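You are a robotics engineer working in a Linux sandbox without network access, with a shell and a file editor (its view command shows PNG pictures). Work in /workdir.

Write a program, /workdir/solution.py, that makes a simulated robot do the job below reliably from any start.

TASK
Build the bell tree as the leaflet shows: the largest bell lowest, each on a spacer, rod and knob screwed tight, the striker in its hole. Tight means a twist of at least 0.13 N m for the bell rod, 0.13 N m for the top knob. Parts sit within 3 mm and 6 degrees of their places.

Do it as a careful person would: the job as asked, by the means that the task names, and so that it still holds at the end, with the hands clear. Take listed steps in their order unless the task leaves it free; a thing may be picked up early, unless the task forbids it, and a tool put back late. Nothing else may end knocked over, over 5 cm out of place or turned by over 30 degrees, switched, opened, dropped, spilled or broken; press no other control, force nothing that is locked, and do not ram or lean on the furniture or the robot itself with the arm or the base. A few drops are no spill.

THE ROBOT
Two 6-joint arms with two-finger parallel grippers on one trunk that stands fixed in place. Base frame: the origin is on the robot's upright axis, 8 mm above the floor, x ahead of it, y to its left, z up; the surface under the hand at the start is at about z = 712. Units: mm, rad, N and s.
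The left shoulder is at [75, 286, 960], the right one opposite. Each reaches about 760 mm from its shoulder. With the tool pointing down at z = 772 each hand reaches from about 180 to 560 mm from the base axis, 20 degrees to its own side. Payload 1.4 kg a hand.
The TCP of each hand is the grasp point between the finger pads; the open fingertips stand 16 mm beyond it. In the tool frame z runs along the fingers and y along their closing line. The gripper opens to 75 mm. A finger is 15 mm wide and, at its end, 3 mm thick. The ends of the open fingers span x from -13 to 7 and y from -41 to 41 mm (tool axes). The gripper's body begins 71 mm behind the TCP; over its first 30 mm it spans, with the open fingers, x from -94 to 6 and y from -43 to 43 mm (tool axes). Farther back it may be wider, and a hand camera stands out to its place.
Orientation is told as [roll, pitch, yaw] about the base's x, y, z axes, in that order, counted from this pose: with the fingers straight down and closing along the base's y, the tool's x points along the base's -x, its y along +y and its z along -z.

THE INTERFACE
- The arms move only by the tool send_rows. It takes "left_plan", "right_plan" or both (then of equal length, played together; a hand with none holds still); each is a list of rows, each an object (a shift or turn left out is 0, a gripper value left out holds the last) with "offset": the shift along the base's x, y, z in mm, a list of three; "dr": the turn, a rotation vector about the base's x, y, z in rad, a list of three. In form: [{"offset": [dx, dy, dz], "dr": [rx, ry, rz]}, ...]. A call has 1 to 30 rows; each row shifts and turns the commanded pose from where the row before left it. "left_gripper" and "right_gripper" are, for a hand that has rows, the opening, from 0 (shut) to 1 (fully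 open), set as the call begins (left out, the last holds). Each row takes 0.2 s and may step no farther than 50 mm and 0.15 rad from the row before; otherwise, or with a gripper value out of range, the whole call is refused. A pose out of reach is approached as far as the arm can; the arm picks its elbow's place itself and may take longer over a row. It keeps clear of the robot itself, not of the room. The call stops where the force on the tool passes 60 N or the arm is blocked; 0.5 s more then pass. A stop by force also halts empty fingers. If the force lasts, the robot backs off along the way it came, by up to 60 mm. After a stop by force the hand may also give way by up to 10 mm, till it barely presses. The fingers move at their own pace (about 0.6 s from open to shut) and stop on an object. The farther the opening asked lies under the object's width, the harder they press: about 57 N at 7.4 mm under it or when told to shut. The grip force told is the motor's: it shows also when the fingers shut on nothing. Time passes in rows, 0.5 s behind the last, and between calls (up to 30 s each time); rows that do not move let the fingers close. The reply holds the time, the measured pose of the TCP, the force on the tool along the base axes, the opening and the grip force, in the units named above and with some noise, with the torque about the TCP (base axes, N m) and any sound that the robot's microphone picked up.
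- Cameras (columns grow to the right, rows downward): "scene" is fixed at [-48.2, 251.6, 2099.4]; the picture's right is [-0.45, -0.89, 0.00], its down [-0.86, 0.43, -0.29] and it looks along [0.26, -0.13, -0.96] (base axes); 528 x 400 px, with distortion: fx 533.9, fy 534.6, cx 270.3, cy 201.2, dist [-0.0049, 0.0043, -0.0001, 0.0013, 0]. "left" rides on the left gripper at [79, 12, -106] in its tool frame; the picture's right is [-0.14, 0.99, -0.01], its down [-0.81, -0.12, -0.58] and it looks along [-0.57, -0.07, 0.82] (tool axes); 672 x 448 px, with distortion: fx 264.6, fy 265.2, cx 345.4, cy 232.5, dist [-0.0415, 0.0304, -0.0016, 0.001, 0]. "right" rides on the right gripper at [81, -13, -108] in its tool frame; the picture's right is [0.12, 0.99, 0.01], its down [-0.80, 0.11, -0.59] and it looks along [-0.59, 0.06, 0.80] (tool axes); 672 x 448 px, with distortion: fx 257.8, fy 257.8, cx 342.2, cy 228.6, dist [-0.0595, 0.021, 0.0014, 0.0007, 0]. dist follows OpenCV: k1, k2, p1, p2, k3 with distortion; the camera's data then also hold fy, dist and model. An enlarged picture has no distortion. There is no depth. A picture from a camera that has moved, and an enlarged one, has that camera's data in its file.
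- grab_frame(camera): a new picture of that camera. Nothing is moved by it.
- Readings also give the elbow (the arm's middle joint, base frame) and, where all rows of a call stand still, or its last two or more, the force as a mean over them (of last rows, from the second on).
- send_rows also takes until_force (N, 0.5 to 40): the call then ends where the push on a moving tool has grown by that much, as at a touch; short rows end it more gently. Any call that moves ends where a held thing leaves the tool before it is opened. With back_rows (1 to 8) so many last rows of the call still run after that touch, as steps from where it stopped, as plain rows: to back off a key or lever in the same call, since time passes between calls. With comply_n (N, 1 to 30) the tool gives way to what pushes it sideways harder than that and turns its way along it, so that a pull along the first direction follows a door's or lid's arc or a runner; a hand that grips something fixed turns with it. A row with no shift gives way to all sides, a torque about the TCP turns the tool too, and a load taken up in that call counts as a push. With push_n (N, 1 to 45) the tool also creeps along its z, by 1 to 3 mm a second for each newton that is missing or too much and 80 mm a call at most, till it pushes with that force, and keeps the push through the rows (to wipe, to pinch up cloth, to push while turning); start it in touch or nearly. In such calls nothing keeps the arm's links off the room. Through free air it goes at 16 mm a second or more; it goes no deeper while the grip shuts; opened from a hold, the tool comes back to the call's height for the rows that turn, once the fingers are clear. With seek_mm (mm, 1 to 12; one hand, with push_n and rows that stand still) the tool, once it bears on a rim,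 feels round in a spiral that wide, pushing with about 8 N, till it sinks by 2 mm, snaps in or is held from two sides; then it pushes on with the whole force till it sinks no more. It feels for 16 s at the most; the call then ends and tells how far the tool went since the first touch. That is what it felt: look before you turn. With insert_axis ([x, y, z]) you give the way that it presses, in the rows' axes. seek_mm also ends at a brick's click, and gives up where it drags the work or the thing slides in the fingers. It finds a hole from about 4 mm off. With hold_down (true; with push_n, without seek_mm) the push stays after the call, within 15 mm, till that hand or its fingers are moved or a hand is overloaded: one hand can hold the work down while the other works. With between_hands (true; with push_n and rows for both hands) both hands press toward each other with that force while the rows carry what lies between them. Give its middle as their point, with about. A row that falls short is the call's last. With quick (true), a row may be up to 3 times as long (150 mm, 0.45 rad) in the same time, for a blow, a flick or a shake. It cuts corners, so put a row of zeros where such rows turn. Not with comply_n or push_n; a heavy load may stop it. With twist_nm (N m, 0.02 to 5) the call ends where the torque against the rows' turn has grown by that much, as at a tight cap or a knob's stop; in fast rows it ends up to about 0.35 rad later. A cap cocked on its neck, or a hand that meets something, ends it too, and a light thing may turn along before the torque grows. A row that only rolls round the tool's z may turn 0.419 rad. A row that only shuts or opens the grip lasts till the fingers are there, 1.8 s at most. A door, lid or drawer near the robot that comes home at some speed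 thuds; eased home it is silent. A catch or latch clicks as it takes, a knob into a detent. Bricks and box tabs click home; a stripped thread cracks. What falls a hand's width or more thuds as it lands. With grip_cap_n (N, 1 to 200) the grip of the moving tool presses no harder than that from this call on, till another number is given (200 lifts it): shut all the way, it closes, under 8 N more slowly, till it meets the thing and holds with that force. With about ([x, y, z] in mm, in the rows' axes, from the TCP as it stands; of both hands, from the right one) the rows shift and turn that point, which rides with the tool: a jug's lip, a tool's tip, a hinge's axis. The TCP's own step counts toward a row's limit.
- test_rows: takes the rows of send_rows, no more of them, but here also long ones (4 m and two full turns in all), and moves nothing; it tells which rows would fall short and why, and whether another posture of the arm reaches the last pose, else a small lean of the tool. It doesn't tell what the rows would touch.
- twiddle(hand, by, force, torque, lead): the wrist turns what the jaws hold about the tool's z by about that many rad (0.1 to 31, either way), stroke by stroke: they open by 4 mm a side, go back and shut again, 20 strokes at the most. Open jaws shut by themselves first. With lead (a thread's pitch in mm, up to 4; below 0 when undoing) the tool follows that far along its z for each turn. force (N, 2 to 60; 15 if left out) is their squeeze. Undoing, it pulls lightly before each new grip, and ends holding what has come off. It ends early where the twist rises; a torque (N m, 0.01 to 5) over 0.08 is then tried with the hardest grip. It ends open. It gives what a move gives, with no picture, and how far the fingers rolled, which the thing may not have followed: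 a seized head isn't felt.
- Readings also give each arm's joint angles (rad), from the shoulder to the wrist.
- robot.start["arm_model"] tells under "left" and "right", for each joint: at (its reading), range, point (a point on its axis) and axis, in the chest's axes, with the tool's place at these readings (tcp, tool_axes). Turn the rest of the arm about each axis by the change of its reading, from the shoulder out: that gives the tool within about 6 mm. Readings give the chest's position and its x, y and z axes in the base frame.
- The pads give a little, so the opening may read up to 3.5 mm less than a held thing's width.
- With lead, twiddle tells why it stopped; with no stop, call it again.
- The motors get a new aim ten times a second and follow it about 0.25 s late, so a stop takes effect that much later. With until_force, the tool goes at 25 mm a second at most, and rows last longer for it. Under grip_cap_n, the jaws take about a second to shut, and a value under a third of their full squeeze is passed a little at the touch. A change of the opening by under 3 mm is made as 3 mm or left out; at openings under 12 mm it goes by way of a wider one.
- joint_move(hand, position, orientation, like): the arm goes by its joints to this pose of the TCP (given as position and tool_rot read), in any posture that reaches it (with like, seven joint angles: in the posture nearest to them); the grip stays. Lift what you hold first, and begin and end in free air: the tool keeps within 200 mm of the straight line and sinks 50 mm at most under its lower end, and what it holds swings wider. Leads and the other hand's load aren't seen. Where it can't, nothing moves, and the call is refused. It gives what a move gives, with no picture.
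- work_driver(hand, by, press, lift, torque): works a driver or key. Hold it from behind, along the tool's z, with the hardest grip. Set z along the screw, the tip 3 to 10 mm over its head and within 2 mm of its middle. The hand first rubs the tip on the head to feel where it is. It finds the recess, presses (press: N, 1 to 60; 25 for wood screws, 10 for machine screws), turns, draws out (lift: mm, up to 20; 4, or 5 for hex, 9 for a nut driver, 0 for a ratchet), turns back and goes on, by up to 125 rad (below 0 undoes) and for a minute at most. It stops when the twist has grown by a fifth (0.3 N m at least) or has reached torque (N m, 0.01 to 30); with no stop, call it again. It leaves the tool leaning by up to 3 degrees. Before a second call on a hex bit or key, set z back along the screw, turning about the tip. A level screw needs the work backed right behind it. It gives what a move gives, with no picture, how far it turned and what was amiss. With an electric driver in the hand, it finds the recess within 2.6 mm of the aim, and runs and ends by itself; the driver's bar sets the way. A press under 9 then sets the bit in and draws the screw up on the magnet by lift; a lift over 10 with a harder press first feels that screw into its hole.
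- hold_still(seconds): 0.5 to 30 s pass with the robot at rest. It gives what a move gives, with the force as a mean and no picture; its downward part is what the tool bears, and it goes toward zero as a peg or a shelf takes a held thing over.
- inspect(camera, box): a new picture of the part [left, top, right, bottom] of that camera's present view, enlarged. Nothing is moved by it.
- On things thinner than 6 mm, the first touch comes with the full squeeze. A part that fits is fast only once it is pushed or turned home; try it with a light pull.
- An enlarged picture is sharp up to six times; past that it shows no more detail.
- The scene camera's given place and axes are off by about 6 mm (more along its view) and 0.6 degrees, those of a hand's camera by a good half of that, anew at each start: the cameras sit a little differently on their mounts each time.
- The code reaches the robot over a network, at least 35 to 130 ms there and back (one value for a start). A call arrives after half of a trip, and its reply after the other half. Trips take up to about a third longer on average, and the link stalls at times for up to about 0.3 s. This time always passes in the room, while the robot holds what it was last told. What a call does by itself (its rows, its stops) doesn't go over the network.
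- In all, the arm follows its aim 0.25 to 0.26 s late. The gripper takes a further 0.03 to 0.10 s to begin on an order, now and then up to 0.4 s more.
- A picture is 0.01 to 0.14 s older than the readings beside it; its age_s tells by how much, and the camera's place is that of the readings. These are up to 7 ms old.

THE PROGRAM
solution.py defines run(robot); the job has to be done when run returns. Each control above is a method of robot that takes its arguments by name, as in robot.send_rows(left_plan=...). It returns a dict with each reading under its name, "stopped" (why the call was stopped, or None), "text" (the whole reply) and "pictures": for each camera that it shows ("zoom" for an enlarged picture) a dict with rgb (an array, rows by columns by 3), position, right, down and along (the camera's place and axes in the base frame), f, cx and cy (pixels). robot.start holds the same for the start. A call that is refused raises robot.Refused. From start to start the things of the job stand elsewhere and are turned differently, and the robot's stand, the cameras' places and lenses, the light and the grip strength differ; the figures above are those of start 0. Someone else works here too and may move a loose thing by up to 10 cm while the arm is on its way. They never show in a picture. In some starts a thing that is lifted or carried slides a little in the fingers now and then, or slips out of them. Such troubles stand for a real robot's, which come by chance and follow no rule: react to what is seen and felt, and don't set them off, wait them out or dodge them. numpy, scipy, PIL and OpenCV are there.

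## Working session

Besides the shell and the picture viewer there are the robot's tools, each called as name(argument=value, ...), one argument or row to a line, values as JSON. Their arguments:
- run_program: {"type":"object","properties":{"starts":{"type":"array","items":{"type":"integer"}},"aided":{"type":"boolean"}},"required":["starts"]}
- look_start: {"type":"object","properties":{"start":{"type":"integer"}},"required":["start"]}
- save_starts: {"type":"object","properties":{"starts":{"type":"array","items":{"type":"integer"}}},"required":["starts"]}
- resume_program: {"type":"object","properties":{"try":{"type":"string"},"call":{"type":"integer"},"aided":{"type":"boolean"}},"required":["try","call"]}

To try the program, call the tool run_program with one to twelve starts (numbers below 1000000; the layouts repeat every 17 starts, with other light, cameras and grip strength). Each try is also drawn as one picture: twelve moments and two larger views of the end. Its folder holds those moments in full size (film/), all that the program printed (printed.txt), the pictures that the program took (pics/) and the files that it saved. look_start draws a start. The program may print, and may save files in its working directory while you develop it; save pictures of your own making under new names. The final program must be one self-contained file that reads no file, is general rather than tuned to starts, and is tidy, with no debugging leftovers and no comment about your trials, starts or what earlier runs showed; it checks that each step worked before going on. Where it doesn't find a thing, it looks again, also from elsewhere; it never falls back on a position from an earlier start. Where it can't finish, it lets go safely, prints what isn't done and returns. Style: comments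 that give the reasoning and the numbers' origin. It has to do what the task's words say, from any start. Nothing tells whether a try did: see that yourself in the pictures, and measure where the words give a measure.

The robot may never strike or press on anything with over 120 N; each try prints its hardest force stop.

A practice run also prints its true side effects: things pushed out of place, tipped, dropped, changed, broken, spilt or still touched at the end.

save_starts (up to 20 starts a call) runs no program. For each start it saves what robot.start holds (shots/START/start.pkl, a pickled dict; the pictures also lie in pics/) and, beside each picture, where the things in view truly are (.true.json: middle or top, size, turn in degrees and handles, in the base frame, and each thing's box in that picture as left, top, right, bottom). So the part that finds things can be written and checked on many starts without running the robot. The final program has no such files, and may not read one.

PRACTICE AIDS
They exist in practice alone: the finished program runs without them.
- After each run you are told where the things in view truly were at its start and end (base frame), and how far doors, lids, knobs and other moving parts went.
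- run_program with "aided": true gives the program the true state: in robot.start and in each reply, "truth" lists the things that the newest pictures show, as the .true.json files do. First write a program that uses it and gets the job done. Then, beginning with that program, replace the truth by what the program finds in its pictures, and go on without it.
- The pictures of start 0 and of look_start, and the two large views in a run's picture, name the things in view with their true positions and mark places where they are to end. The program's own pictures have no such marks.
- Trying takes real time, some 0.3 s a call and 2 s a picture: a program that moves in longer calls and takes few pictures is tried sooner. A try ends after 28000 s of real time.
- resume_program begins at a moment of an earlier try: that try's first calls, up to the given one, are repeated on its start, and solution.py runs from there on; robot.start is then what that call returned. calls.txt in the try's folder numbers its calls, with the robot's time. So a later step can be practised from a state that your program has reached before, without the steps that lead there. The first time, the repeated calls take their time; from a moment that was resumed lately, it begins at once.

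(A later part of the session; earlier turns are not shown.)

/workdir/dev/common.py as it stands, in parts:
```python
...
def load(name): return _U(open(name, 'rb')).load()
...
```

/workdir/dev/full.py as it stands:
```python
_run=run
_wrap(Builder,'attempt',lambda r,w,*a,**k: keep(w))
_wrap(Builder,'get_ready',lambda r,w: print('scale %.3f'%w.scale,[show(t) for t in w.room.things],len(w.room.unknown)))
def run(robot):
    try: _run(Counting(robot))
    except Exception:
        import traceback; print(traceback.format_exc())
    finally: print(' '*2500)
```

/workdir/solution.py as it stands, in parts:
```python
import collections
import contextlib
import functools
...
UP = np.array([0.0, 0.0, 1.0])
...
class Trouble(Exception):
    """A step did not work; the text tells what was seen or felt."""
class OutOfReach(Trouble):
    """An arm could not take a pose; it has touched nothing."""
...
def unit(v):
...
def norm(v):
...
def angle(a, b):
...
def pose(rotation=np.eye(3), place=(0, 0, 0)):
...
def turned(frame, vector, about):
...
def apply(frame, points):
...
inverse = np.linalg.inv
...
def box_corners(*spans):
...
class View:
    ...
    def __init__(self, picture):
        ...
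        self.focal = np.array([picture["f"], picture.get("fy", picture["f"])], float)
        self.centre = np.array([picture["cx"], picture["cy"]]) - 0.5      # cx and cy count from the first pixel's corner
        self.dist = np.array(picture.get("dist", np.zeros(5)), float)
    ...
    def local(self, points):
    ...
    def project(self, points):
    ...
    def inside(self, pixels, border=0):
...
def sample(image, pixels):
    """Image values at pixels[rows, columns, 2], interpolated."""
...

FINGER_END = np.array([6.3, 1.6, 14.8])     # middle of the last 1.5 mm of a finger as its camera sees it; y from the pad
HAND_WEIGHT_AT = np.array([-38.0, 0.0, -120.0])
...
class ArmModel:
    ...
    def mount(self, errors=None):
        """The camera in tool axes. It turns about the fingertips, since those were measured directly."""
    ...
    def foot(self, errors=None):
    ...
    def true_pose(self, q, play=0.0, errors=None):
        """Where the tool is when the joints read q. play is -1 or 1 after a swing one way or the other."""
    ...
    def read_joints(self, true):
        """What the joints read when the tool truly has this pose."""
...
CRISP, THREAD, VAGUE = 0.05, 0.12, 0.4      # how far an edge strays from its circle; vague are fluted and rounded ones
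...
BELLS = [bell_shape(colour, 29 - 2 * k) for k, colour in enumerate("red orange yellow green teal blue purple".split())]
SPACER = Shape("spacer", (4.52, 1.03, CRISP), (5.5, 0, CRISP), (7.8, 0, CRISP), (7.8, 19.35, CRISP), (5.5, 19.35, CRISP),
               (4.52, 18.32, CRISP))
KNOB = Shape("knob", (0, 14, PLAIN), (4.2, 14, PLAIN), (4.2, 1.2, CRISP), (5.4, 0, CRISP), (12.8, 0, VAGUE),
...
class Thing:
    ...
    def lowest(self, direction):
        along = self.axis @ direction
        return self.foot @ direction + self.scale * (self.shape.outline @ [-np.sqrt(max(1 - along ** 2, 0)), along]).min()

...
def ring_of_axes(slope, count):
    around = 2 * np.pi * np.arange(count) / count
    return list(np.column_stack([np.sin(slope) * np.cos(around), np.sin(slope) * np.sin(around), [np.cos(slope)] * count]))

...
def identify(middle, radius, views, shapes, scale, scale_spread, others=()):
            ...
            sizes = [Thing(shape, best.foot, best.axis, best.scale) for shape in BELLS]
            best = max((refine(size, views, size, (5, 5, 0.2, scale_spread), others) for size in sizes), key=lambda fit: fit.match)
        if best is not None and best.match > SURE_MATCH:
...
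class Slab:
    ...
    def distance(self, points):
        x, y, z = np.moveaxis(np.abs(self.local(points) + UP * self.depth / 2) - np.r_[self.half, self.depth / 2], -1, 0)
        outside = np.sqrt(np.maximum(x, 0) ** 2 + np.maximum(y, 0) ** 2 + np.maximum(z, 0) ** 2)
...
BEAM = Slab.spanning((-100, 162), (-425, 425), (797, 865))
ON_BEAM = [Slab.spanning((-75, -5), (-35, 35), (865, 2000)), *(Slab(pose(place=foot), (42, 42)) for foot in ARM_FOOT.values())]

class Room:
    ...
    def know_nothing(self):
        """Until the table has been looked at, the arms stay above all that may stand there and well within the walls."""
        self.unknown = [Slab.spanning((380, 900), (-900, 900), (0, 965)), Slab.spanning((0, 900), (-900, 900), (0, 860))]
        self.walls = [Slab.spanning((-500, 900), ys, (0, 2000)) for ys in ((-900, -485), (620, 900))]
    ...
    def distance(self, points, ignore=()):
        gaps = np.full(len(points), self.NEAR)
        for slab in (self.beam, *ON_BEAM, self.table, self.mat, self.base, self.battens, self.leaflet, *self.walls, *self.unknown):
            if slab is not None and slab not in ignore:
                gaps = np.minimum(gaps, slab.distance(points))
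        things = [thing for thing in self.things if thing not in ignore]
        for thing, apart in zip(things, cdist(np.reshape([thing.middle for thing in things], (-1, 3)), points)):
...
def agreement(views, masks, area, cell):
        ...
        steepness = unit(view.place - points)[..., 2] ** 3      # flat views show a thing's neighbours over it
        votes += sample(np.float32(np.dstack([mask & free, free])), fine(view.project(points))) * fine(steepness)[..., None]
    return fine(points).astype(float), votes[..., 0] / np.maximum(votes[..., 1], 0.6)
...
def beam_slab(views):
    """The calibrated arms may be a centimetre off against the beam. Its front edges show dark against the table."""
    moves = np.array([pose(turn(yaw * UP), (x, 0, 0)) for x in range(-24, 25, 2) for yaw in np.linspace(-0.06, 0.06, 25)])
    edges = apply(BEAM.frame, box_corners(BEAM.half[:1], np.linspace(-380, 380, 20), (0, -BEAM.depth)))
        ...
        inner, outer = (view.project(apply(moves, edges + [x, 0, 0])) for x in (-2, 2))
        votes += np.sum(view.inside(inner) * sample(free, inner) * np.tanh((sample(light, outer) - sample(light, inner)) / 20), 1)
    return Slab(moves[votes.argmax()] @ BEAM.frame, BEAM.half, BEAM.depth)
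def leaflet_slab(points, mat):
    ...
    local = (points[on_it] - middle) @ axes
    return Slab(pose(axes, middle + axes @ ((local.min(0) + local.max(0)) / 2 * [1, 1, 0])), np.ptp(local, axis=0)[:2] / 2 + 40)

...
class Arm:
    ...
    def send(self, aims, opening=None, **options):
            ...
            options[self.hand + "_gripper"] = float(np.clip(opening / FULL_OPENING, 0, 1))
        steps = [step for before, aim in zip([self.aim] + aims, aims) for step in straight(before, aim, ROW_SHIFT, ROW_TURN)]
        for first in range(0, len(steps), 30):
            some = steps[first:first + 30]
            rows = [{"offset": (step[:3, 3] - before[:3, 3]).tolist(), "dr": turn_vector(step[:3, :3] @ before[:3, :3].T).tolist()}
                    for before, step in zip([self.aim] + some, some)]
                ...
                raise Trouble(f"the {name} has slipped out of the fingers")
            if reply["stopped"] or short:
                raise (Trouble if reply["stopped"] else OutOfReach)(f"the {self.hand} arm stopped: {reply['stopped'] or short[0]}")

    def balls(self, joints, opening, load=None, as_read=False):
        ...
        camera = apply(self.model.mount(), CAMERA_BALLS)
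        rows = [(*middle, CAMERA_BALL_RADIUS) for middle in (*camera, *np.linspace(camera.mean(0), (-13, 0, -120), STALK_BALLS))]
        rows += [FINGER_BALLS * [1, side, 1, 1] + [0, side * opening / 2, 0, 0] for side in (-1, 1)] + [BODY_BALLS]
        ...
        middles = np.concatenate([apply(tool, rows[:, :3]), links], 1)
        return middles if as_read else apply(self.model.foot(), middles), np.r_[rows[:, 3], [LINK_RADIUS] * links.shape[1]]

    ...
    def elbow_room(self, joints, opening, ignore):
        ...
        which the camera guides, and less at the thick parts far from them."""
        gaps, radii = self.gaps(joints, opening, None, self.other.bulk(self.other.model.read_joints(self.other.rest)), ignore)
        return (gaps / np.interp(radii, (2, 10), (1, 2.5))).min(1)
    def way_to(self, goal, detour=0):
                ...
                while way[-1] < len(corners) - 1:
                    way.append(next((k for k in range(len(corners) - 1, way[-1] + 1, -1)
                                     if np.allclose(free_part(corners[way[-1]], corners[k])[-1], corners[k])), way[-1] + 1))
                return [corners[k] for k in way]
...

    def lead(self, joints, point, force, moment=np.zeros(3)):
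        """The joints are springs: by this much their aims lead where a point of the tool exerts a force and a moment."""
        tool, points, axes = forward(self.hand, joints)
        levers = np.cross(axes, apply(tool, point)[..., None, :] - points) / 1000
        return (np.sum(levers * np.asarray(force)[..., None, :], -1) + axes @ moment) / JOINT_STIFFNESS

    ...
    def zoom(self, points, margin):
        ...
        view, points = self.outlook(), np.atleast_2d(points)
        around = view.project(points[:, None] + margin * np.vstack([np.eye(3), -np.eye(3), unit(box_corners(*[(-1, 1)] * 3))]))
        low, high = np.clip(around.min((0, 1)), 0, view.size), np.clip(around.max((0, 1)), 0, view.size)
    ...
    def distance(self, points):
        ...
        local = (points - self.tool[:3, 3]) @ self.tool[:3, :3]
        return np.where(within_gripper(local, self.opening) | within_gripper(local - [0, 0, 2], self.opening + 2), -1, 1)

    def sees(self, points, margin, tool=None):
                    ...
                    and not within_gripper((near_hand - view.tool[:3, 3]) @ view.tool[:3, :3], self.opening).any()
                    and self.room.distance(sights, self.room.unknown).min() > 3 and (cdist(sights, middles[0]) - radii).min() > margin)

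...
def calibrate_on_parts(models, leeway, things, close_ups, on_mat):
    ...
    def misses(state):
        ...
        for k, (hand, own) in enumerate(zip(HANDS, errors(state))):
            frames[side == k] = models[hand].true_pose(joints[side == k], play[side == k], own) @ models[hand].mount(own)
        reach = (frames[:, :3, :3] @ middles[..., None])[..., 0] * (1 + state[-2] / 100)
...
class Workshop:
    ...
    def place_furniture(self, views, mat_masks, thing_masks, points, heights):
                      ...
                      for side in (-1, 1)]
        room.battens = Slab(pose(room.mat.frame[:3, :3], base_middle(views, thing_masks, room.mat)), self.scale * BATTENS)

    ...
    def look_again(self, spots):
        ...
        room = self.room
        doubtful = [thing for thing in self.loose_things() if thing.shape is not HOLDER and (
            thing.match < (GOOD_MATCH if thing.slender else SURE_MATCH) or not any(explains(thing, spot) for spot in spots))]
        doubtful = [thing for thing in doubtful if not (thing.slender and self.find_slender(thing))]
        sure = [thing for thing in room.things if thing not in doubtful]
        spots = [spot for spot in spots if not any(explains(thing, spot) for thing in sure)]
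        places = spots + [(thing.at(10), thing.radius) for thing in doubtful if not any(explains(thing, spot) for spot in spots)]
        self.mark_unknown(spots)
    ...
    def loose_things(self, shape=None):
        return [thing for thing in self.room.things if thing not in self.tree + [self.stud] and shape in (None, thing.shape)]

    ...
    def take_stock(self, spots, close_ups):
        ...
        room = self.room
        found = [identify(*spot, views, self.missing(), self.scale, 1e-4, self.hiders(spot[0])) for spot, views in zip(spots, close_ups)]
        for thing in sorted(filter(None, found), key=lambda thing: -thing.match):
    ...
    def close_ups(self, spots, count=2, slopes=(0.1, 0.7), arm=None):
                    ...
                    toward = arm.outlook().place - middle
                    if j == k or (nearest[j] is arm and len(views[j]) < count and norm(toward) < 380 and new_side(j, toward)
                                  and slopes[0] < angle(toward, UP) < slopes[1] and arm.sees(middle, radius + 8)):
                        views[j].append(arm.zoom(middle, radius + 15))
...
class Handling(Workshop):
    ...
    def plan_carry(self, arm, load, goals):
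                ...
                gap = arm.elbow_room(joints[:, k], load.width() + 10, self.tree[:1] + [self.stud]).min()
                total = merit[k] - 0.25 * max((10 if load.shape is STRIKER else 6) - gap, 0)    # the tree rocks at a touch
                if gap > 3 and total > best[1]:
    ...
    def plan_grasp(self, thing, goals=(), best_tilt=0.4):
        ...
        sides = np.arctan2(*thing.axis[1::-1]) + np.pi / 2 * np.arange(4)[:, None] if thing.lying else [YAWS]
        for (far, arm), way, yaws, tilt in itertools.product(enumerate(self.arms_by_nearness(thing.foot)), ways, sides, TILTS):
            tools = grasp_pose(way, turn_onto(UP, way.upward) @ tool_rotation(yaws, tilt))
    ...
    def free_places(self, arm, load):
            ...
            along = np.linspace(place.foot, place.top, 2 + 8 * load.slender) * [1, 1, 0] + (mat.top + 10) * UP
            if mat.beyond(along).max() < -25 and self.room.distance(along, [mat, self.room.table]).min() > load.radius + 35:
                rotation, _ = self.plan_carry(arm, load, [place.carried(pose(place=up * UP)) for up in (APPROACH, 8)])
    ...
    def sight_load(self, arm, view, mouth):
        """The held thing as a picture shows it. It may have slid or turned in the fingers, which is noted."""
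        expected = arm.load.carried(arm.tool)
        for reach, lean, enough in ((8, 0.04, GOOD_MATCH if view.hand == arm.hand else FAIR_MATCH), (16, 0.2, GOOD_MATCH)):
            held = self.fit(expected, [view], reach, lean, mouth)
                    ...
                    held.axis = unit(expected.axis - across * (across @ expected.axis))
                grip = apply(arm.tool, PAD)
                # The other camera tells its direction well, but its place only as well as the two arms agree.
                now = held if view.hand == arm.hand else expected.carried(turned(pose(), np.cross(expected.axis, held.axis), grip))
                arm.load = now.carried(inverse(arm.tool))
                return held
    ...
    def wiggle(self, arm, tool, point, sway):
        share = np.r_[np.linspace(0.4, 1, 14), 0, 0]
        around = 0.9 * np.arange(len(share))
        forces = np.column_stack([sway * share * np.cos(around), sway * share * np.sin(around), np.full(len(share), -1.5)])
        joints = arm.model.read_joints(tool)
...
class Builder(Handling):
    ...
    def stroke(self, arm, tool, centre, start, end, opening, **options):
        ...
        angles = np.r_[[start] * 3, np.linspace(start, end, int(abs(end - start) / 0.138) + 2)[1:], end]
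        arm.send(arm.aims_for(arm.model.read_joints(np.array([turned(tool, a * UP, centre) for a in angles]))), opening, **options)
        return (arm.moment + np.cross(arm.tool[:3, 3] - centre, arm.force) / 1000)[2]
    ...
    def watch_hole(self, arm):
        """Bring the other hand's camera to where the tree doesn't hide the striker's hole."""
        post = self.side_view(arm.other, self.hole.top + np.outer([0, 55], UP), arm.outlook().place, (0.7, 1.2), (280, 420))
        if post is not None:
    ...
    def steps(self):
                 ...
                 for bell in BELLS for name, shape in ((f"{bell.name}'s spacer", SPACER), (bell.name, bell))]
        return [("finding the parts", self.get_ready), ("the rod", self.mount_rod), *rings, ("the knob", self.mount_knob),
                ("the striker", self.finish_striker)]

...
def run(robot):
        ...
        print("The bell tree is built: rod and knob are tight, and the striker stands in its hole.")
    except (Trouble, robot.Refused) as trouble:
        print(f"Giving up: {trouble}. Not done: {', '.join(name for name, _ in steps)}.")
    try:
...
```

```bash
cd /workdir && cp -r src my/src_053 && python3 - <<'E'
def sub(f,*pairs):
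    p='src/%s.py'%f; s=open(p).read()
    for a,b in zip(pairs[::2],pairs[1::2]):
        assert s.count(a)==1,(f,a,s.count(a)); s=s.replace(a,b)
    open(p,'w').write(s)
def wrap(f,line_part,at):
    """break the line holding line_part before `at`, indenting to the innermost open bracket"""
    p='src/%s.py'%f; L=open(p).read().split('\n')
    ks=[k for k,l in enumerate(L) if line_part in l and len(l)>120]; assert len(ks)==1,(f,line_part,ks)
    l=L[ks[0]]; i=l.rindex(at); st=[]
    for j,c in enumerate(l[:i]):
        if c in '([{': st.append(j)
        elif c in ')]}': st.pop()
    ind=st[-1]+1 if st else len(l)-len(l.lstrip())
    L[ks[0]]=l[:i].rstrip()+'\n'+' '*ind+l[i:]; open(p,'w').write('\n'.join(L))

sub('a_geom','import collections\n','''"""Builds the bell tree: the rod onto its stud, a spacer and a bell seven times over, the knob, then the striker.

The hands lie millimetres and degrees off their readings, and the bores leave about half a millimetre. So the arms
first calibrate themselves from their own pictures, the parts are found by fitting their outlines to close-ups, and
each is lined up with its target in pictures from both hands that show the two together. Each step is checked, by
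the fingers' opening, the twist or a picture; one that fails is tried again after a fresh look at the table.
"""

import collections
''')
sub('b_view','''        self.centre = np.array([picture["cx"], picture["cy"]]) - 0.5      # cx and cy count from the first pixel's corner''',
 '''        self.centre = np.array([picture["cx"], picture["cy"]]) - 0.5      # these count from the first pixel's corner''')
sub('c_calib','''FINGER_END = np.array([6.3, 1.6, 14.8])     # middle of the last 1.5 mm of a finger as its camera sees it; y from the pad''',
 '''FINGER_END = np.array([6.3, 1.6, 14.8])     # middle of a finger's last 1.5 mm as its camera sees it; y from the pad''')
sub('d_shape','''(7.8, 19.35, CRISP), (5.5, 19.35, CRISP),
               (4.52''','''(7.8, 19.35, CRISP),
               (5.5, 19.35, CRISP), (4.52''',
'''        return self.foot @ direction + self.scale * (self.shape.outline @ [-np.sqrt(max(1 - along ** 2, 0)), along]).min()''',
'''        across = np.sqrt(max(1 - along ** 2, 0))
        return self.foot @ direction + self.scale * (self.shape.outline @ [-across, along]).min()''',
'''    return list(np.column_stack([np.sin(slope) * np.cos(around), np.sin(slope) * np.sin(around), [np.cos(slope)] * count]))''',
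'''    return [np.array([np.sin(slope) * np.cos(a), np.sin(slope) * np.sin(a), np.cos(slope)]) for a in around]''')
wrap('d_shape','best = max((refine','key=')
sub('e_survey','''        x, y, z = np.moveaxis(np.abs(self.local(points) + UP * self.depth / 2) - np.r_[self.half, self.depth / 2], -1, 0)''',
'''        from_middle = np.abs(self.local(points) + UP * self.depth / 2)
        x, y, z = np.moveaxis(from_middle - np.r_[self.half, self.depth / 2], -1, 0)''',
'''"""Until the table has been looked at, the arms stay above all that may stand there and well within the walls."""''',
'''"""Until the table has been seen, the arms stay above all that may stand there and well within the walls."""''',
'''        votes += sample(np.float32(np.dstack([mask & free, free])), fine(view.project(points))) * fine(steepness)[..., None]''',
'''        layers = np.float32(np.dstack([mask & free, free]))
        votes += sample(layers, fine(view.project(points))) * fine(steepness)[..., None]''',
'''        votes += np.sum(view.inside(inner) * sample(free, inner) * np.tanh((sample(light, outer) - sample(light, inner)) / 20), 1)''',
'''        contrast = np.tanh((sample(light, outer) - sample(light, inner)) / 20)
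        votes += np.sum(view.inside(inner) * sample(free, inner) * contrast, 1)''',
'''    return Slab(pose(axes, middle + axes @ ((local.min(0) + local.max(0)) / 2 * [1, 1, 0])), np.ptp(local, axis=0)[:2] / 2 + 40)''',
'''    low, high = local.min(0)[:2], local.max(0)[:2]
    return Slab(pose(axes, middle + axes[:, :2] @ (low + high) / 2), (high - low) / 2 + 40)''')
wrap('e_survey','ON_BEAM = ','*(Slab')
wrap('e_survey','self.unknown = [','Slab.spanning((0, 900)')
wrap('e_survey','for slab in (self.beam','*self.walls')
wrap('e_survey','moves = np.array','for x in')
sub('f_arm','''            if reply["stopped"] or short:
                raise (Trouble if reply["stopped"] else OutOfReach)(f"the {self.hand} arm stopped: {reply['stopped'] or short[0]}")''',
'''            if reply["stopped"]:
                raise Trouble(f"the {self.hand} arm stopped: {reply['stopped']}")
            if short:
                raise OutOfReach(f"the {self.hand} arm stopped: {short[0]}")''',
'''        rows = [(*middle, CAMERA_BALL_RADIUS) for middle in (*camera, *np.linspace(camera.mean(0), (-13, 0, -120), STALK_BALLS))]''',
'''        stalk = np.linspace(camera.mean(0), (-13, 0, -120), STALK_BALLS)
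        rows = [(*middle, CAMERA_BALL_RADIUS) for middle in (*camera, *stalk)]''',
'''        return middles if as_read else apply(self.model.foot(), middles), np.r_[rows[:, 3], [LINK_RADIUS] * links.shape[1]]''',
'''        radii = np.r_[rows[:, 3], [LINK_RADIUS] * links.shape[1]]
        return middles if as_read else apply(self.model.foot(), middles), radii''',
'''        gaps, radii = self.gaps(joints, opening, None, self.other.bulk(self.other.model.read_joints(self.other.rest)), ignore)''',
'''        other_at_rest = self.other.bulk(self.other.model.read_joints(self.other.rest))
        gaps, radii = self.gaps(joints, opening, None, other_at_rest, ignore)''',
'''                    way.append(next((k for k in range(len(corners) - 1, way[-1] + 1, -1)
                                     if np.allclose(free_part(corners[way[-1]], corners[k])[-1], corners[k])), way[-1] + 1))''',
'''                    short_cuts = (k for k in range(len(corners) - 1, way[-1] + 1, -1)
                                  if np.allclose(free_part(corners[way[-1]], corners[k])[-1], corners[k]))
                    way.append(next(short_cuts, way[-1] + 1))''',
'''"""The joints are springs: by this much their aims lead where a point of the tool exerts a force and a moment."""''',
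'''"""The joints are springs: by this much their aims lead where a point of the tool exerts a force."""''',
'''def lead(self, joints, point, force, moment=np.zeros(3)):''','''def lead(self, joints, point, force):''',
'''        return (np.sum(levers * np.asarray(force)[..., None, :], -1) + axes @ moment) / JOINT_STIFFNESS''',
'''        return np.sum(levers * np.asarray(force)[..., None, :], -1) / JOINT_STIFFNESS''',
'''        around = view.project(points[:, None] + margin * np.vstack([np.eye(3), -np.eye(3), unit(box_corners(*[(-1, 1)] * 3))]))''',
'''        directions = np.vstack([np.eye(3), -np.eye(3), unit(box_corners(*[(-1, 1)] * 3))])
        around = view.project(points[:, None] + margin * directions)''',
'''        return np.where(within_gripper(local, self.opening) | within_gripper(local - [0, 0, 2], self.opening + 2), -1, 1)''',
'''        within = within_gripper(local, self.opening) | within_gripper(local - [0, 0, 2], self.opening + 2)
        return np.where(within, -1, 1)''')
wrap('f_arm','steps = [step','for step in')
wrap('f_arm','rows = [{"offset"','"dr"')
wrap('f_arm','self.room.distance(sights','and (cdist')
sub('g_find','''            frames[side == k] = models[hand].true_pose(joints[side == k], play[side == k], own) @ models[hand].mount(own)''',
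'''            mine = side == k
            frames[mine] = models[hand].true_pose(joints[mine], play[mine], own) @ models[hand].mount(own)''',
'''        doubtful = [thing for thing in self.loose_things() if thing.shape is not HOLDER and (
            thing.match < (GOOD_MATCH if thing.slender else SURE_MATCH) or not any(explains(thing, spot) for spot in spots))]
''','''        unseen = [thing for thing in self.loose_things() if not any(explains(thing, spot) for spot in spots)]
        doubtful = [thing for thing in self.loose_things() if thing.shape is not HOLDER
                    and (thing in unseen or thing.match < (GOOD_MATCH if thing.slender else SURE_MATCH))]
''')
wrap('g_find','room.battens = Slab','self.scale * BATTENS')
wrap('g_find','places = spots +','if not any')
wrap('g_find','return [thing for thing in self.room.things','if thing not in')
wrap('g_find','found = [identify','for spot, views')
sub('g_find','''                    if j == k or (nearest[j] is arm and len(views[j]) < count and norm(toward) < 380 and new_side(j, toward)
                                  and slopes[0] < angle(toward, UP) < slopes[1] and arm.sees(middle, radius + 8)):''',
'''                    wanted = nearest[j] is arm and len(views[j]) < count and new_side(j, toward)
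                    if j == k or (wanted and norm(toward) < 380 and slopes[0] < angle(toward, UP) < slopes[1]
                                  and arm.sees(middle, radius + 8)):''')
sub('h_hands','''                total = merit[k] - 0.25 * max((10 if load.shape is STRIKER else 6) - gap, 0)    # the tree rocks at a touch''',
'''                wanted = 10 if load.shape is STRIKER else 6     # the finished tree rocks at a touch
                total = merit[k] - 0.25 * max(wanted - gap, 0)''',
'''        for (far, arm), way, yaws, tilt in itertools.product(enumerate(self.arms_by_nearness(thing.foot)), ways, sides, TILTS):''',
'''        arms = enumerate(self.arms_by_nearness(thing.foot))
        for (far, arm), way, yaws, tilt in itertools.product(arms, ways, sides, TILTS):''',
'''            if mat.beyond(along).max() < -25 and self.room.distance(along, [mat, self.room.table]).min() > load.radius + 35:''',
'''            apart = self.room.distance(along, [mat, self.room.table]).min() - load.radius
            if mat.beyond(along).max() < -25 and apart > 35:''',
'''        expected = arm.load.carried(arm.tool)
        for reach, lean, enough in ((8, 0.04, GOOD_MATCH if view.hand == arm.hand else FAIR_MATCH), (16, 0.2, GOOD_MATCH)):''',
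'''        expected, own_camera = arm.load.carried(arm.tool), view.hand == arm.hand
        for reach, lean, enough in ((8, 0.04, GOOD_MATCH if own_camera else FAIR_MATCH), (16, 0.2, GOOD_MATCH)):''',
'''                grip = apply(arm.tool, PAD)
                # The other camera tells its direction well, but its place only as well as the two arms agree.
                now = held if view.hand == arm.hand else expected.carried(turned(pose(), np.cross(expected.axis, held.axis), grip))
                arm.load = now.carried(inverse(arm.tool))''',
'''                # The other camera tells its direction well, but its place only as well as the two arms agree.
                swung = expected.carried(turned(pose(), np.cross(expected.axis, held.axis), apply(arm.tool, PAD)))
                arm.load = (held if own_camera else swung).carried(inverse(arm.tool))''',
'''        share = np.r_[np.linspace(0.4, 1, 14), 0, 0]
        around = 0.9 * np.arange(len(share))
        forces = np.column_stack([sway * share * np.cos(around), sway * share * np.sin(around), np.full(len(share), -1.5)])''',
'''        """Two rounds of a sideways push that grows to `sway` newtons, while pressing down with 1.5."""
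        push = sway * np.r_[np.linspace(0.4, 1, 14), 0, 0]
        around = 0.9 * np.arange(len(push))
        forces = np.column_stack([push * np.cos(around), push * np.sin(around), np.full(len(push), -1.5)])''')
sub('i_build','''        arm.send(arm.aims_for(arm.model.read_joints(np.array([turned(tool, a * UP, centre) for a in angles]))), opening, **options)''',
'''        tools = np.array([turned(tool, a * UP, centre) for a in angles])
        arm.send(arm.aims_for(arm.model.read_joints(tools)), opening, **options)''',
'''        post = self.side_view(arm.other, self.hole.top + np.outer([0, 55], UP), arm.outlook().place, (0.7, 1.2), (280, 420))''',
'''        points = self.hole.top + np.outer([0, 55], UP)
        post = self.side_view(arm.other, points, arm.outlook().place, (0.7, 1.2), (280, 420))''',
'''*rings, ("the knob", self.mount_knob),
                ("the striker"''','''*rings,
                ("the knob", self.mount_knob), ("the striker"''',
'''    except (Trouble, robot.Refused) as trouble:
        print(f"Giving up''','''    except Exception as trouble:    # whatever went wrong, the hands are still to be emptied and cleared
        print(f"Giving up''')
E
awk 'length>120{print FILENAME":"FNR":"$0}' src/*.py; grep -n "\.lead(" src/*.py dev/common.py; tools/build.sh final; python3 -m pyflakes solution.py 2>&1 | head; python3 - <<'E'
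import re,ast
s=open('/workdir/solution.py').read(); t=ast.parse(s)
names=set()
for n in ast.walk(t):
    if isinstance(n,(ast.FunctionDef,ast.ClassDef)): names.add(n.name)
for n in t.body:
    if isinstance(n,ast.Assign):
        for x in ast.walk(n.targets[0]):
            if isinstance(x,ast.Name): names.add(x.id)
print('unused',[n for n in names if len(re.findall(r'\b'+n+r'\b',s))<2])
print([l.strip() for l in s.split('\n') if re.search(r'(#|""").*\b(trial|trials|runs? showed|start \d|debug|TODO)\b',l)])
E
sed -n 1,30p tools/t_plan2.py
```

```text
src/h_hands.py:313:        arm.send(arm.aims_for(joints + arm.lead(joints, point, forces)))
python3.13: No module named pyflakes
unused ['run']
[]
from t_plan import *
for run in ('039_start112','048_start114','041_start108','040_start111','048_start118','041_start120','037_start104','039_start107','037_start102'):
    w=loadw(run,first(run)); upgrade(w); w.second_try=False; print(run)
    w.room.things.remove(find(w,ROD)[0]); w.mounted(Thing(ROD,w.stud.foot,UP,w.scale))
    for th in list(w.loose_things()):
        if th.foot[0]<240 and th.shape not in (HOLDER,SPACER):
            if th.shape is KNOB: w.room.things=[t for t in w.room.things if t.shape not in (*BELLS,SPACER)]
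            test(w,th,show(th))
```

```bash
cd /workdir && tools/build.sh dev/full.py
python3 -c "import solution"
```

```text
(no output)
```

run_program(
  starts=[131,136,137,139,140,157],
)

```text
start 131: the program ran to its end; ended at 1818 s after 731 calls; force stops 0; side effects: none; picture: runs/054_start131/film.png
truly, at the start (base frame, mm): wooden spacer middle [448.0, -247.0, 741.0], turned -27.0 degrees; red banded bell middle [364.0, 378.0, 741.0], turned -83.0 degrees; wooden spacer middle [384.0, -35.0, 741.0], turned -108.0 degrees; orange banded bell middle [262.0, 177.0, 741.0], turned -122.0 degrees; wooden spacer middle [343.0, -125.0, 741.0], turned 112.0 degrees; yellow banded bell middle [357.0, 537.0, 728.0], turned 155.0 degrees; wooden spacer middle [340.0, -40.0, 741.0], turned -157.0 degrees; green banded bell middle [192.0, 284.0, 736.0], turned -38.0 degrees; wooden spacer middle [309.0, -228.0, 741.0], turned 53.0 degrees; teal banded bell middle [499.0, 185.0, 741.0], turned 2.0 degrees; wooden spacer middle [253.0, -40.0, 741.0], turned 15.0 degrees; blue banded bell middle [316.0, 458.0, 741.0], turned -83.0 degrees; wooden spacer middle [505.0, -93.0, 741.0], turned -17.0 degrees; purple banded bell middle [464.0, 221.0, 741.0], turned -103.0 degrees; bell striker middle [515.0, -171.0, 798.0], turned -83.0 degrees; bell rod middle [481.0, -28.0, 828.0], turned -129.0 degrees
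truly, at the end (base frame, mm): wooden spacer middle [448.0, -247.0, 741.0], turned -27.0 degrees; red banded bell middle [364.0, 378.0, 741.0], turned -84.0 degrees; wooden spacer middle [385.0, -35.0, 741.0], turned -108.0 degrees; orange banded bell middle [262.0, 178.0, 741.0], turned -122.0 degrees; wooden spacer middle [343.0, -125.0, 741.0], turned 112.0 degrees; yellow banded bell middle [357.0, 537.0, 728.0], turned 155.0 degrees; wooden spacer middle [340.0, -39.0, 741.0], turned -157.0 degrees; green banded bell middle [190.0, 284.0, 736.0], turned -39.0 degrees; wooden spacer middle [310.0, -228.0, 741.0], turned 53.0 degrees; teal banded bell middle [499.0, 185.0, 741.0], turned 2.0 degrees; wooden spacer middle [253.0, -40.0, 741.0], turned 15.0 degrees; blue banded bell middle [317.0, 459.0, 741.0], turned -84.0 degrees; wooden spacer middle [505.0, -93.0, 741.0], turned -17.0 degrees; purple banded bell middle [464.0, 221.0, 741.0], turned -103.0 degrees; bell striker middle [516.0, -172.0, 798.0], turned -84.0 degrees; bell rod middle [424.0, 108.0, 851.0], turned 143.0 degrees

start 136: the program ran to its end; ended at 2351 s after 1128 calls; force stops 0; side effects: none; picture: runs/054_start136/film.png
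truly, at the start (base frame, mm): wooden spacer middle [400.0, -337.0, 735.0], turned 26.0 degrees; red banded bell middle [398.0, 272.0, 735.0], turned -94.0 degrees; wooden spacer middle [464.0, -205.0, 735.0], turned 94.0 degrees; orange banded bell middle [227.0, 220.0, 735.0], turned 5.0 degrees; wooden spacer middle [271.0, -290.0, 735.0], turned 55.0 degrees; yellow banded bell middle [501.0, 424.0, 721.0], turned 139.0 degrees; wooden spacer middle [219.0, -346.0, 735.0], turned -160.0 degrees; green banded bell middle [240.0, 70.0, 735.0], turned 165.0 degrees; wooden spacer middle [490.0, -86.0, 735.0], turned 108.0 degrees; teal banded bell middle [560.0, 137.0, 721.0], turned -21.0 degrees; wooden spacer middle [302.0, -205.0, 735.0], turned -177.0 degrees; blue banded bell middle [385.0, 422.0, 728.0], turned -179.0 degrees; wooden spacer middle [294.0, -90.0, 735.0], turned -145.0 degrees; purple banded bell middle [571.0, 371.0, 721.0], turned 101.0 degrees; bell striker middle [445.0, -297.0, 792.0], turned -94.0 degrees; bell rod middle [447.0, -147.0, 822.0], turned -145.0 degrees
truly, at the end (base frame, mm): red banded bell middle [407.0, -6.0, 783.0], turned -131.0 degrees; orange banded bell middle [407.0, -6.0, 806.0], turned -93.0 degrees; yellow banded bell middle [407.0, -6.0, 829.0], turned 35.0 degrees; green banded bell middle [407.0, -6.0, 852.0], turned -120.0 degrees; teal banded bell middle [407.0, -6.0, 874.0], turned -44.0 degrees; blue banded bell middle [407.0, -6.0, 897.0], turned 107.0 degrees; purple banded bell middle [407.0, -6.0, 920.0], turned 49.0 degrees; bell striker middle [400.0, -78.0, 796.0], turned -15.0 degrees; bell rod middle [407.0, -6.0, 845.0], turned -52.0 degrees; top knob middle [407.0, -6.0, 941.0],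 turned 115.0 degrees

start 137: the program ran to its end; ended at 2004 s after 1038 calls; force stops 0; side effects: none; picture: runs/054_start137/film.png
truly, at the start (base frame, mm): wooden spacer middle [343.0, -176.0, 733.0], turned -25.0 degrees; red banded bell middle [353.0, 400.0, 732.0], turned -84.0 degrees; wooden spacer middle [350.0, -262.0, 733.0], turned 52.0 degrees; orange banded bell middle [216.0, 141.0, 732.0], turned -12.0 degrees; wooden spacer middle [305.0, -3.0, 733.0], turned 106.0 degrees; yellow banded bell middle [419.0, 488.0, 732.0], turned -84.0 degrees; wooden spacer middle [378.0, -24.0, 733.0], turned 122.0 degrees; green banded bell middle [202.0, 248.0, 732.0], turned 107.0 degrees; wooden spacer middle [509.0, -9.0, 733.0], turned 50.0 degrees; teal banded bell middle [551.0, 102.0, 719.0], turned -35.0 degrees; wooden spacer middle [306.0, -117.0, 733.0], turned 142.0 degrees; blue banded bell middle [274.0, 538.0, 726.0], turned -92.0 degrees; wooden spacer middle [458.0, -183.0, 733.0], turned -120.0 degrees; purple banded bell middle [428.0, 560.0, 719.0], turned 59.0 degrees; bell striker middle [500.0, -140.0, 789.0], turned -84.0 degrees; bell rod middle [474.0, -7.0, 818.0], turned 53.0 degrees
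truly, at the end (base frame, mm): wooden spacer middle [411.0, 133.0, 798.0], turned 4.0 degrees; red banded bell middle [411.0, 134.0, 780.0], turned -111.0 degrees; wooden spacer middle [410.0, 134.0, 821.0], turned 104.0 degrees; orange banded bell middle [411.0, 134.0, 802.0], turned -115.0 degrees; wooden spacer middle [411.0, 134.0, 888.0], turned 133.0 degrees; yellow banded bell middle [411.0, 134.0, 825.0], turned -136.0 degrees; wooden spacer middle [410.0, 134.0, 843.0], turned 115.0 degrees; green banded bell middle [410.0, 133.0, 847.0], turned 62.0 degrees; wooden spacer middle [411.0, 133.0, 910.0], turned 58.0 degrees; teal banded bell middle [411.0, 133.0, 869.0], turned -35.0 degrees; wooden spacer middle [410.0, 134.0, 776.0], turned 113.0 degrees; blue banded bell middle [410.0, 133.0, 892.0], turned 179.0 degrees; wooden spacer middle [411.0, 134.0, 865.0], turned -87.0 degrees; purple banded bell middle [411.0, 133.0, 914.0], turned -53.0 degrees; bell striker middle [417.0, 64.0, 793.0], turned -4.0 degrees; bell rod middle [411.0, 134.0, 840.0], turned -83.0 degrees

start 139: the program ran to its end; ended at 2445 s after 1313 calls; force stops 0; side effects: none; picture: runs/054_start139/film.png
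truly, at the start (base frame, mm): wooden spacer middle [235.0, -64.0, 751.0], turned 19.0 degrees; red banded bell middle [389.0, 445.0, 747.0], turned -129.0 degrees; wooden spacer middle [441.0, -358.0, 751.0], turned -137.0 degrees; orange banded bell middle [248.0, 138.0, 750.0], turned -137.0 degrees; wooden spacer middle [509.0, -231.0, 751.0], turned -162.0 degrees; yellow banded bell middle [573.0, 430.0, 744.0], turned 83.0 degrees; wooden spacer middle [585.0, -170.0, 734.0], turned -88.0 degrees; green banded bell middle [344.0, -35.0, 750.0], turned -90.0 degrees; wooden spacer middle [454.0, -133.0, 751.0], turned 66.0 degrees; teal banded bell middle [416.0, 122.0, 750.0], turned 122.0 degrees; wooden spacer middle [295.0, -124.0, 751.0], turned 77.0 degrees; blue banded bell middle [394.0, 387.0, 750.0], turned -93.0 degrees; wooden spacer middle [235.0, -137.0, 751.0], turned 61.0 degrees; purple banded bell middle [579.0, 160.0, 736.0], turned -174.0 degrees; bell striker middle [486.0, -298.0, 810.0], turned -93.0 degrees; bell rod middle [493.0, -185.0, 841.0], turned -12.0 degrees
truly, at the end (base frame, mm): red banded bell middle [443.0, 6.0, 801.0], turned 151.0 degrees; orange banded bell middle [441.0, 6.0, 825.0], turned -84.0 degrees; yellow banded bell middle [442.0, 6.0, 849.0], turned 30.0 degrees; green banded bell middle [442.0, 5.0, 872.0], turned -89.0 degrees; wooden spacer middle [442.0, 5.0, 892.0], turned 81.0 degrees; teal banded bell middle [442.0, 6.0, 896.0], turned 138.0 degrees; blue banded bell middle [441.0, 6.0, 920.0], turned -144.0 degrees; purple banded bell middle [441.0, 6.0, 944.0], turned 165.0 degrees; bell striker middle [437.0, -69.0, 814.0], turned -23.0 degrees; bell rod middle [442.0, 6.0, 865.0], turned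 -10.0 degrees; top knob middle [442.0, 6.0, 966.0], turned 21.0 degrees

start 140: the program ran to its end; ended at 1690 s after 774 calls; force stops 0; side effects: none; picture: runs/054_start140/film.png
truly, at the start (base frame, mm): wooden spacer middle [419.0, -241.0, 734.0], turned -180.0 degrees; red banded bell middle [385.0, 282.0, 734.0], turned -89.0 degrees; wooden spacer middle [554.0, -130.0, 718.0], turned 84.0 degrees; orange banded bell middle [311.0, 155.0, 734.0], turned -89.0 degrees; wooden spacer middle [234.0, -324.0, 734.0], turned -140.0 degrees; yellow banded bell middle [460.0, 365.0, 734.0], turned -89.0 degrees; wooden spacer middle [239.0, -103.0, 734.0], turned 49.0 degrees; green banded bell middle [243.0, 30.0, 734.0], turned 51.0 degrees; wooden spacer middle [272.0, -198.0, 734.0], turned -41.0 degrees; teal banded bell middle [558.0, 222.0, 720.0], turned -119.0 degrees; wooden spacer middle [371.0, -362.0, 734.0], turned -157.0 degrees; blue banded bell middle [236.0, 189.0, 734.0], turned 18.0 degrees; wooden spacer middle [410.0, -369.0, 734.0], turned -161.0 degrees; purple banded bell middle [499.0, 97.0, 734.0], turned -18.0 degrees; bell striker middle [488.0, -283.0, 792.0], turned -89.0 degrees; bell rod middle [469.0, -132.0, 821.0], turned -94.0 degrees
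truly, at the end (base frame, mm): wooden spacer middle [420.0, 5.0, 893.0], turned -153.0 degrees; red banded bell middle [421.0, 4.0, 783.0], turned -118.0 degrees; wooden spacer middle [420.0, 4.0, 916.0], turned -158.0 degrees; orange banded bell middle [421.0, 4.0, 806.0], turned -58.0 degrees; wooden spacer middle [421.0, 4.0, 801.0], turned -6.0 degrees; yellow banded bell middle [420.0, 4.0, 828.0], turned -134.0 degrees; wooden spacer middle [421.0, 5.0, 778.0], turned 4.0 degrees; green banded bell middle [421.0, 4.0, 851.0], turned 103.0 degrees; wooden spacer middle [421.0, 4.0, 824.0], turned -70.0 degrees; teal banded bell middle [420.0, 5.0, 874.0], turned -148.0 degrees; wooden spacer middle [420.0, 4.0, 847.0], turned -108.0 degrees; blue banded bell middle [420.0, 5.0, 897.0], turned -33.0 degrees; wooden spacer middle [421.0, 4.0, 870.0], turned -118.0 degrees; purple banded bell middle [420.0, 4.0, 920.0], turned -33.0 degrees; bell striker middle [421.0, -68.0, 796.0], turned -7.0 degrees; bell rod middle [421.0, 5.0, 845.0], turned 125.0 degrees

start 157: the program ran to its end; ended at 1655 s after 810 calls; force stops 0; side effects: none; picture: runs/054_start157/film.png
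truly, at the start (base frame, mm): wooden spacer middle [419.0, -241.0, 734.0], turned -180.0 degrees; red banded bell middle [385.0, 282.0, 734.0], turned -89.0 degrees; wooden spacer middle [557.0, -135.0, 718.0], turned -94.0 degrees; orange banded bell middle [311.0, 155.0, 734.0], turned -89.0 degrees; wooden spacer middle [234.0, -324.0, 734.0], turned -140.0 degrees; yellow banded bell middle [460.0, 365.0, 734.0], turned -89.0 degrees; wooden spacer middle [239.0, -103.0, 734.0], turned 49.0 degrees; green banded bell middle [243.0, 30.0, 734.0], turned 51.0 degrees; wooden spacer middle [272.0, -198.0, 734.0], turned -41.0 degrees; teal banded bell middle [558.0, 222.0, 720.0], turned -119.0 degrees; wooden spacer middle [371.0, -362.0, 734.0], turned -157.0 degrees; blue banded bell middle [236.0, 189.0, 734.0], turned 18.0 degrees; wooden spacer middle [410.0, -369.0, 734.0], turned -161.0 degrees; purple banded bell middle [499.0, 97.0, 734.0], turned -18.0 degrees; bell striker middle [488.0, -283.0, 792.0], turned -89.0 degrees; bell rod middle [469.0, -132.0, 821.0], turned -94.0 degrees
truly, at the end (base frame, mm): wooden spacer middle [420.0, 4.0, 893.0], turned -150.0 degrees; red banded bell middle [420.0, 4.0, 783.0], turned -125.0 degrees; wooden spacer middle [420.0, 4.0, 916.0], turned -120.0 degrees; orange banded bell middle [421.0, 4.0, 806.0], turned -66.0 degrees; yellow banded bell middle [420.0, 4.0, 829.0], turned -134.0 degrees; wooden spacer middle [421.0, 4.0, 778.0], turned -3.0 degrees; green banded bell middle [421.0, 4.0, 851.0], turned 101.0 degrees; wooden spacer middle [421.0, 4.0, 824.0], turned -79.0 degrees; teal banded bell middle [420.0, 4.0, 874.0], turned -148.0 degrees; wooden spacer middle [421.0, 4.0, 847.0], turned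 -113.0 degrees; blue banded bell middle [420.0, 4.0, 897.0], turned -26.0 degrees; wooden spacer middle [420.0, 4.0, 870.0], turned -121.0 degrees; purple banded bell middle [420.0, 4.0, 920.0], turned -31.0 degrees; bell striker middle [423.0, -67.0, 796.0], turned 10.0 degrees; bell rod middle [421.0, 4.0, 845.0], turned 137.0 degrees; top knob middle [421.0, 4.0, 942.0], turned 24.0 degrees
```

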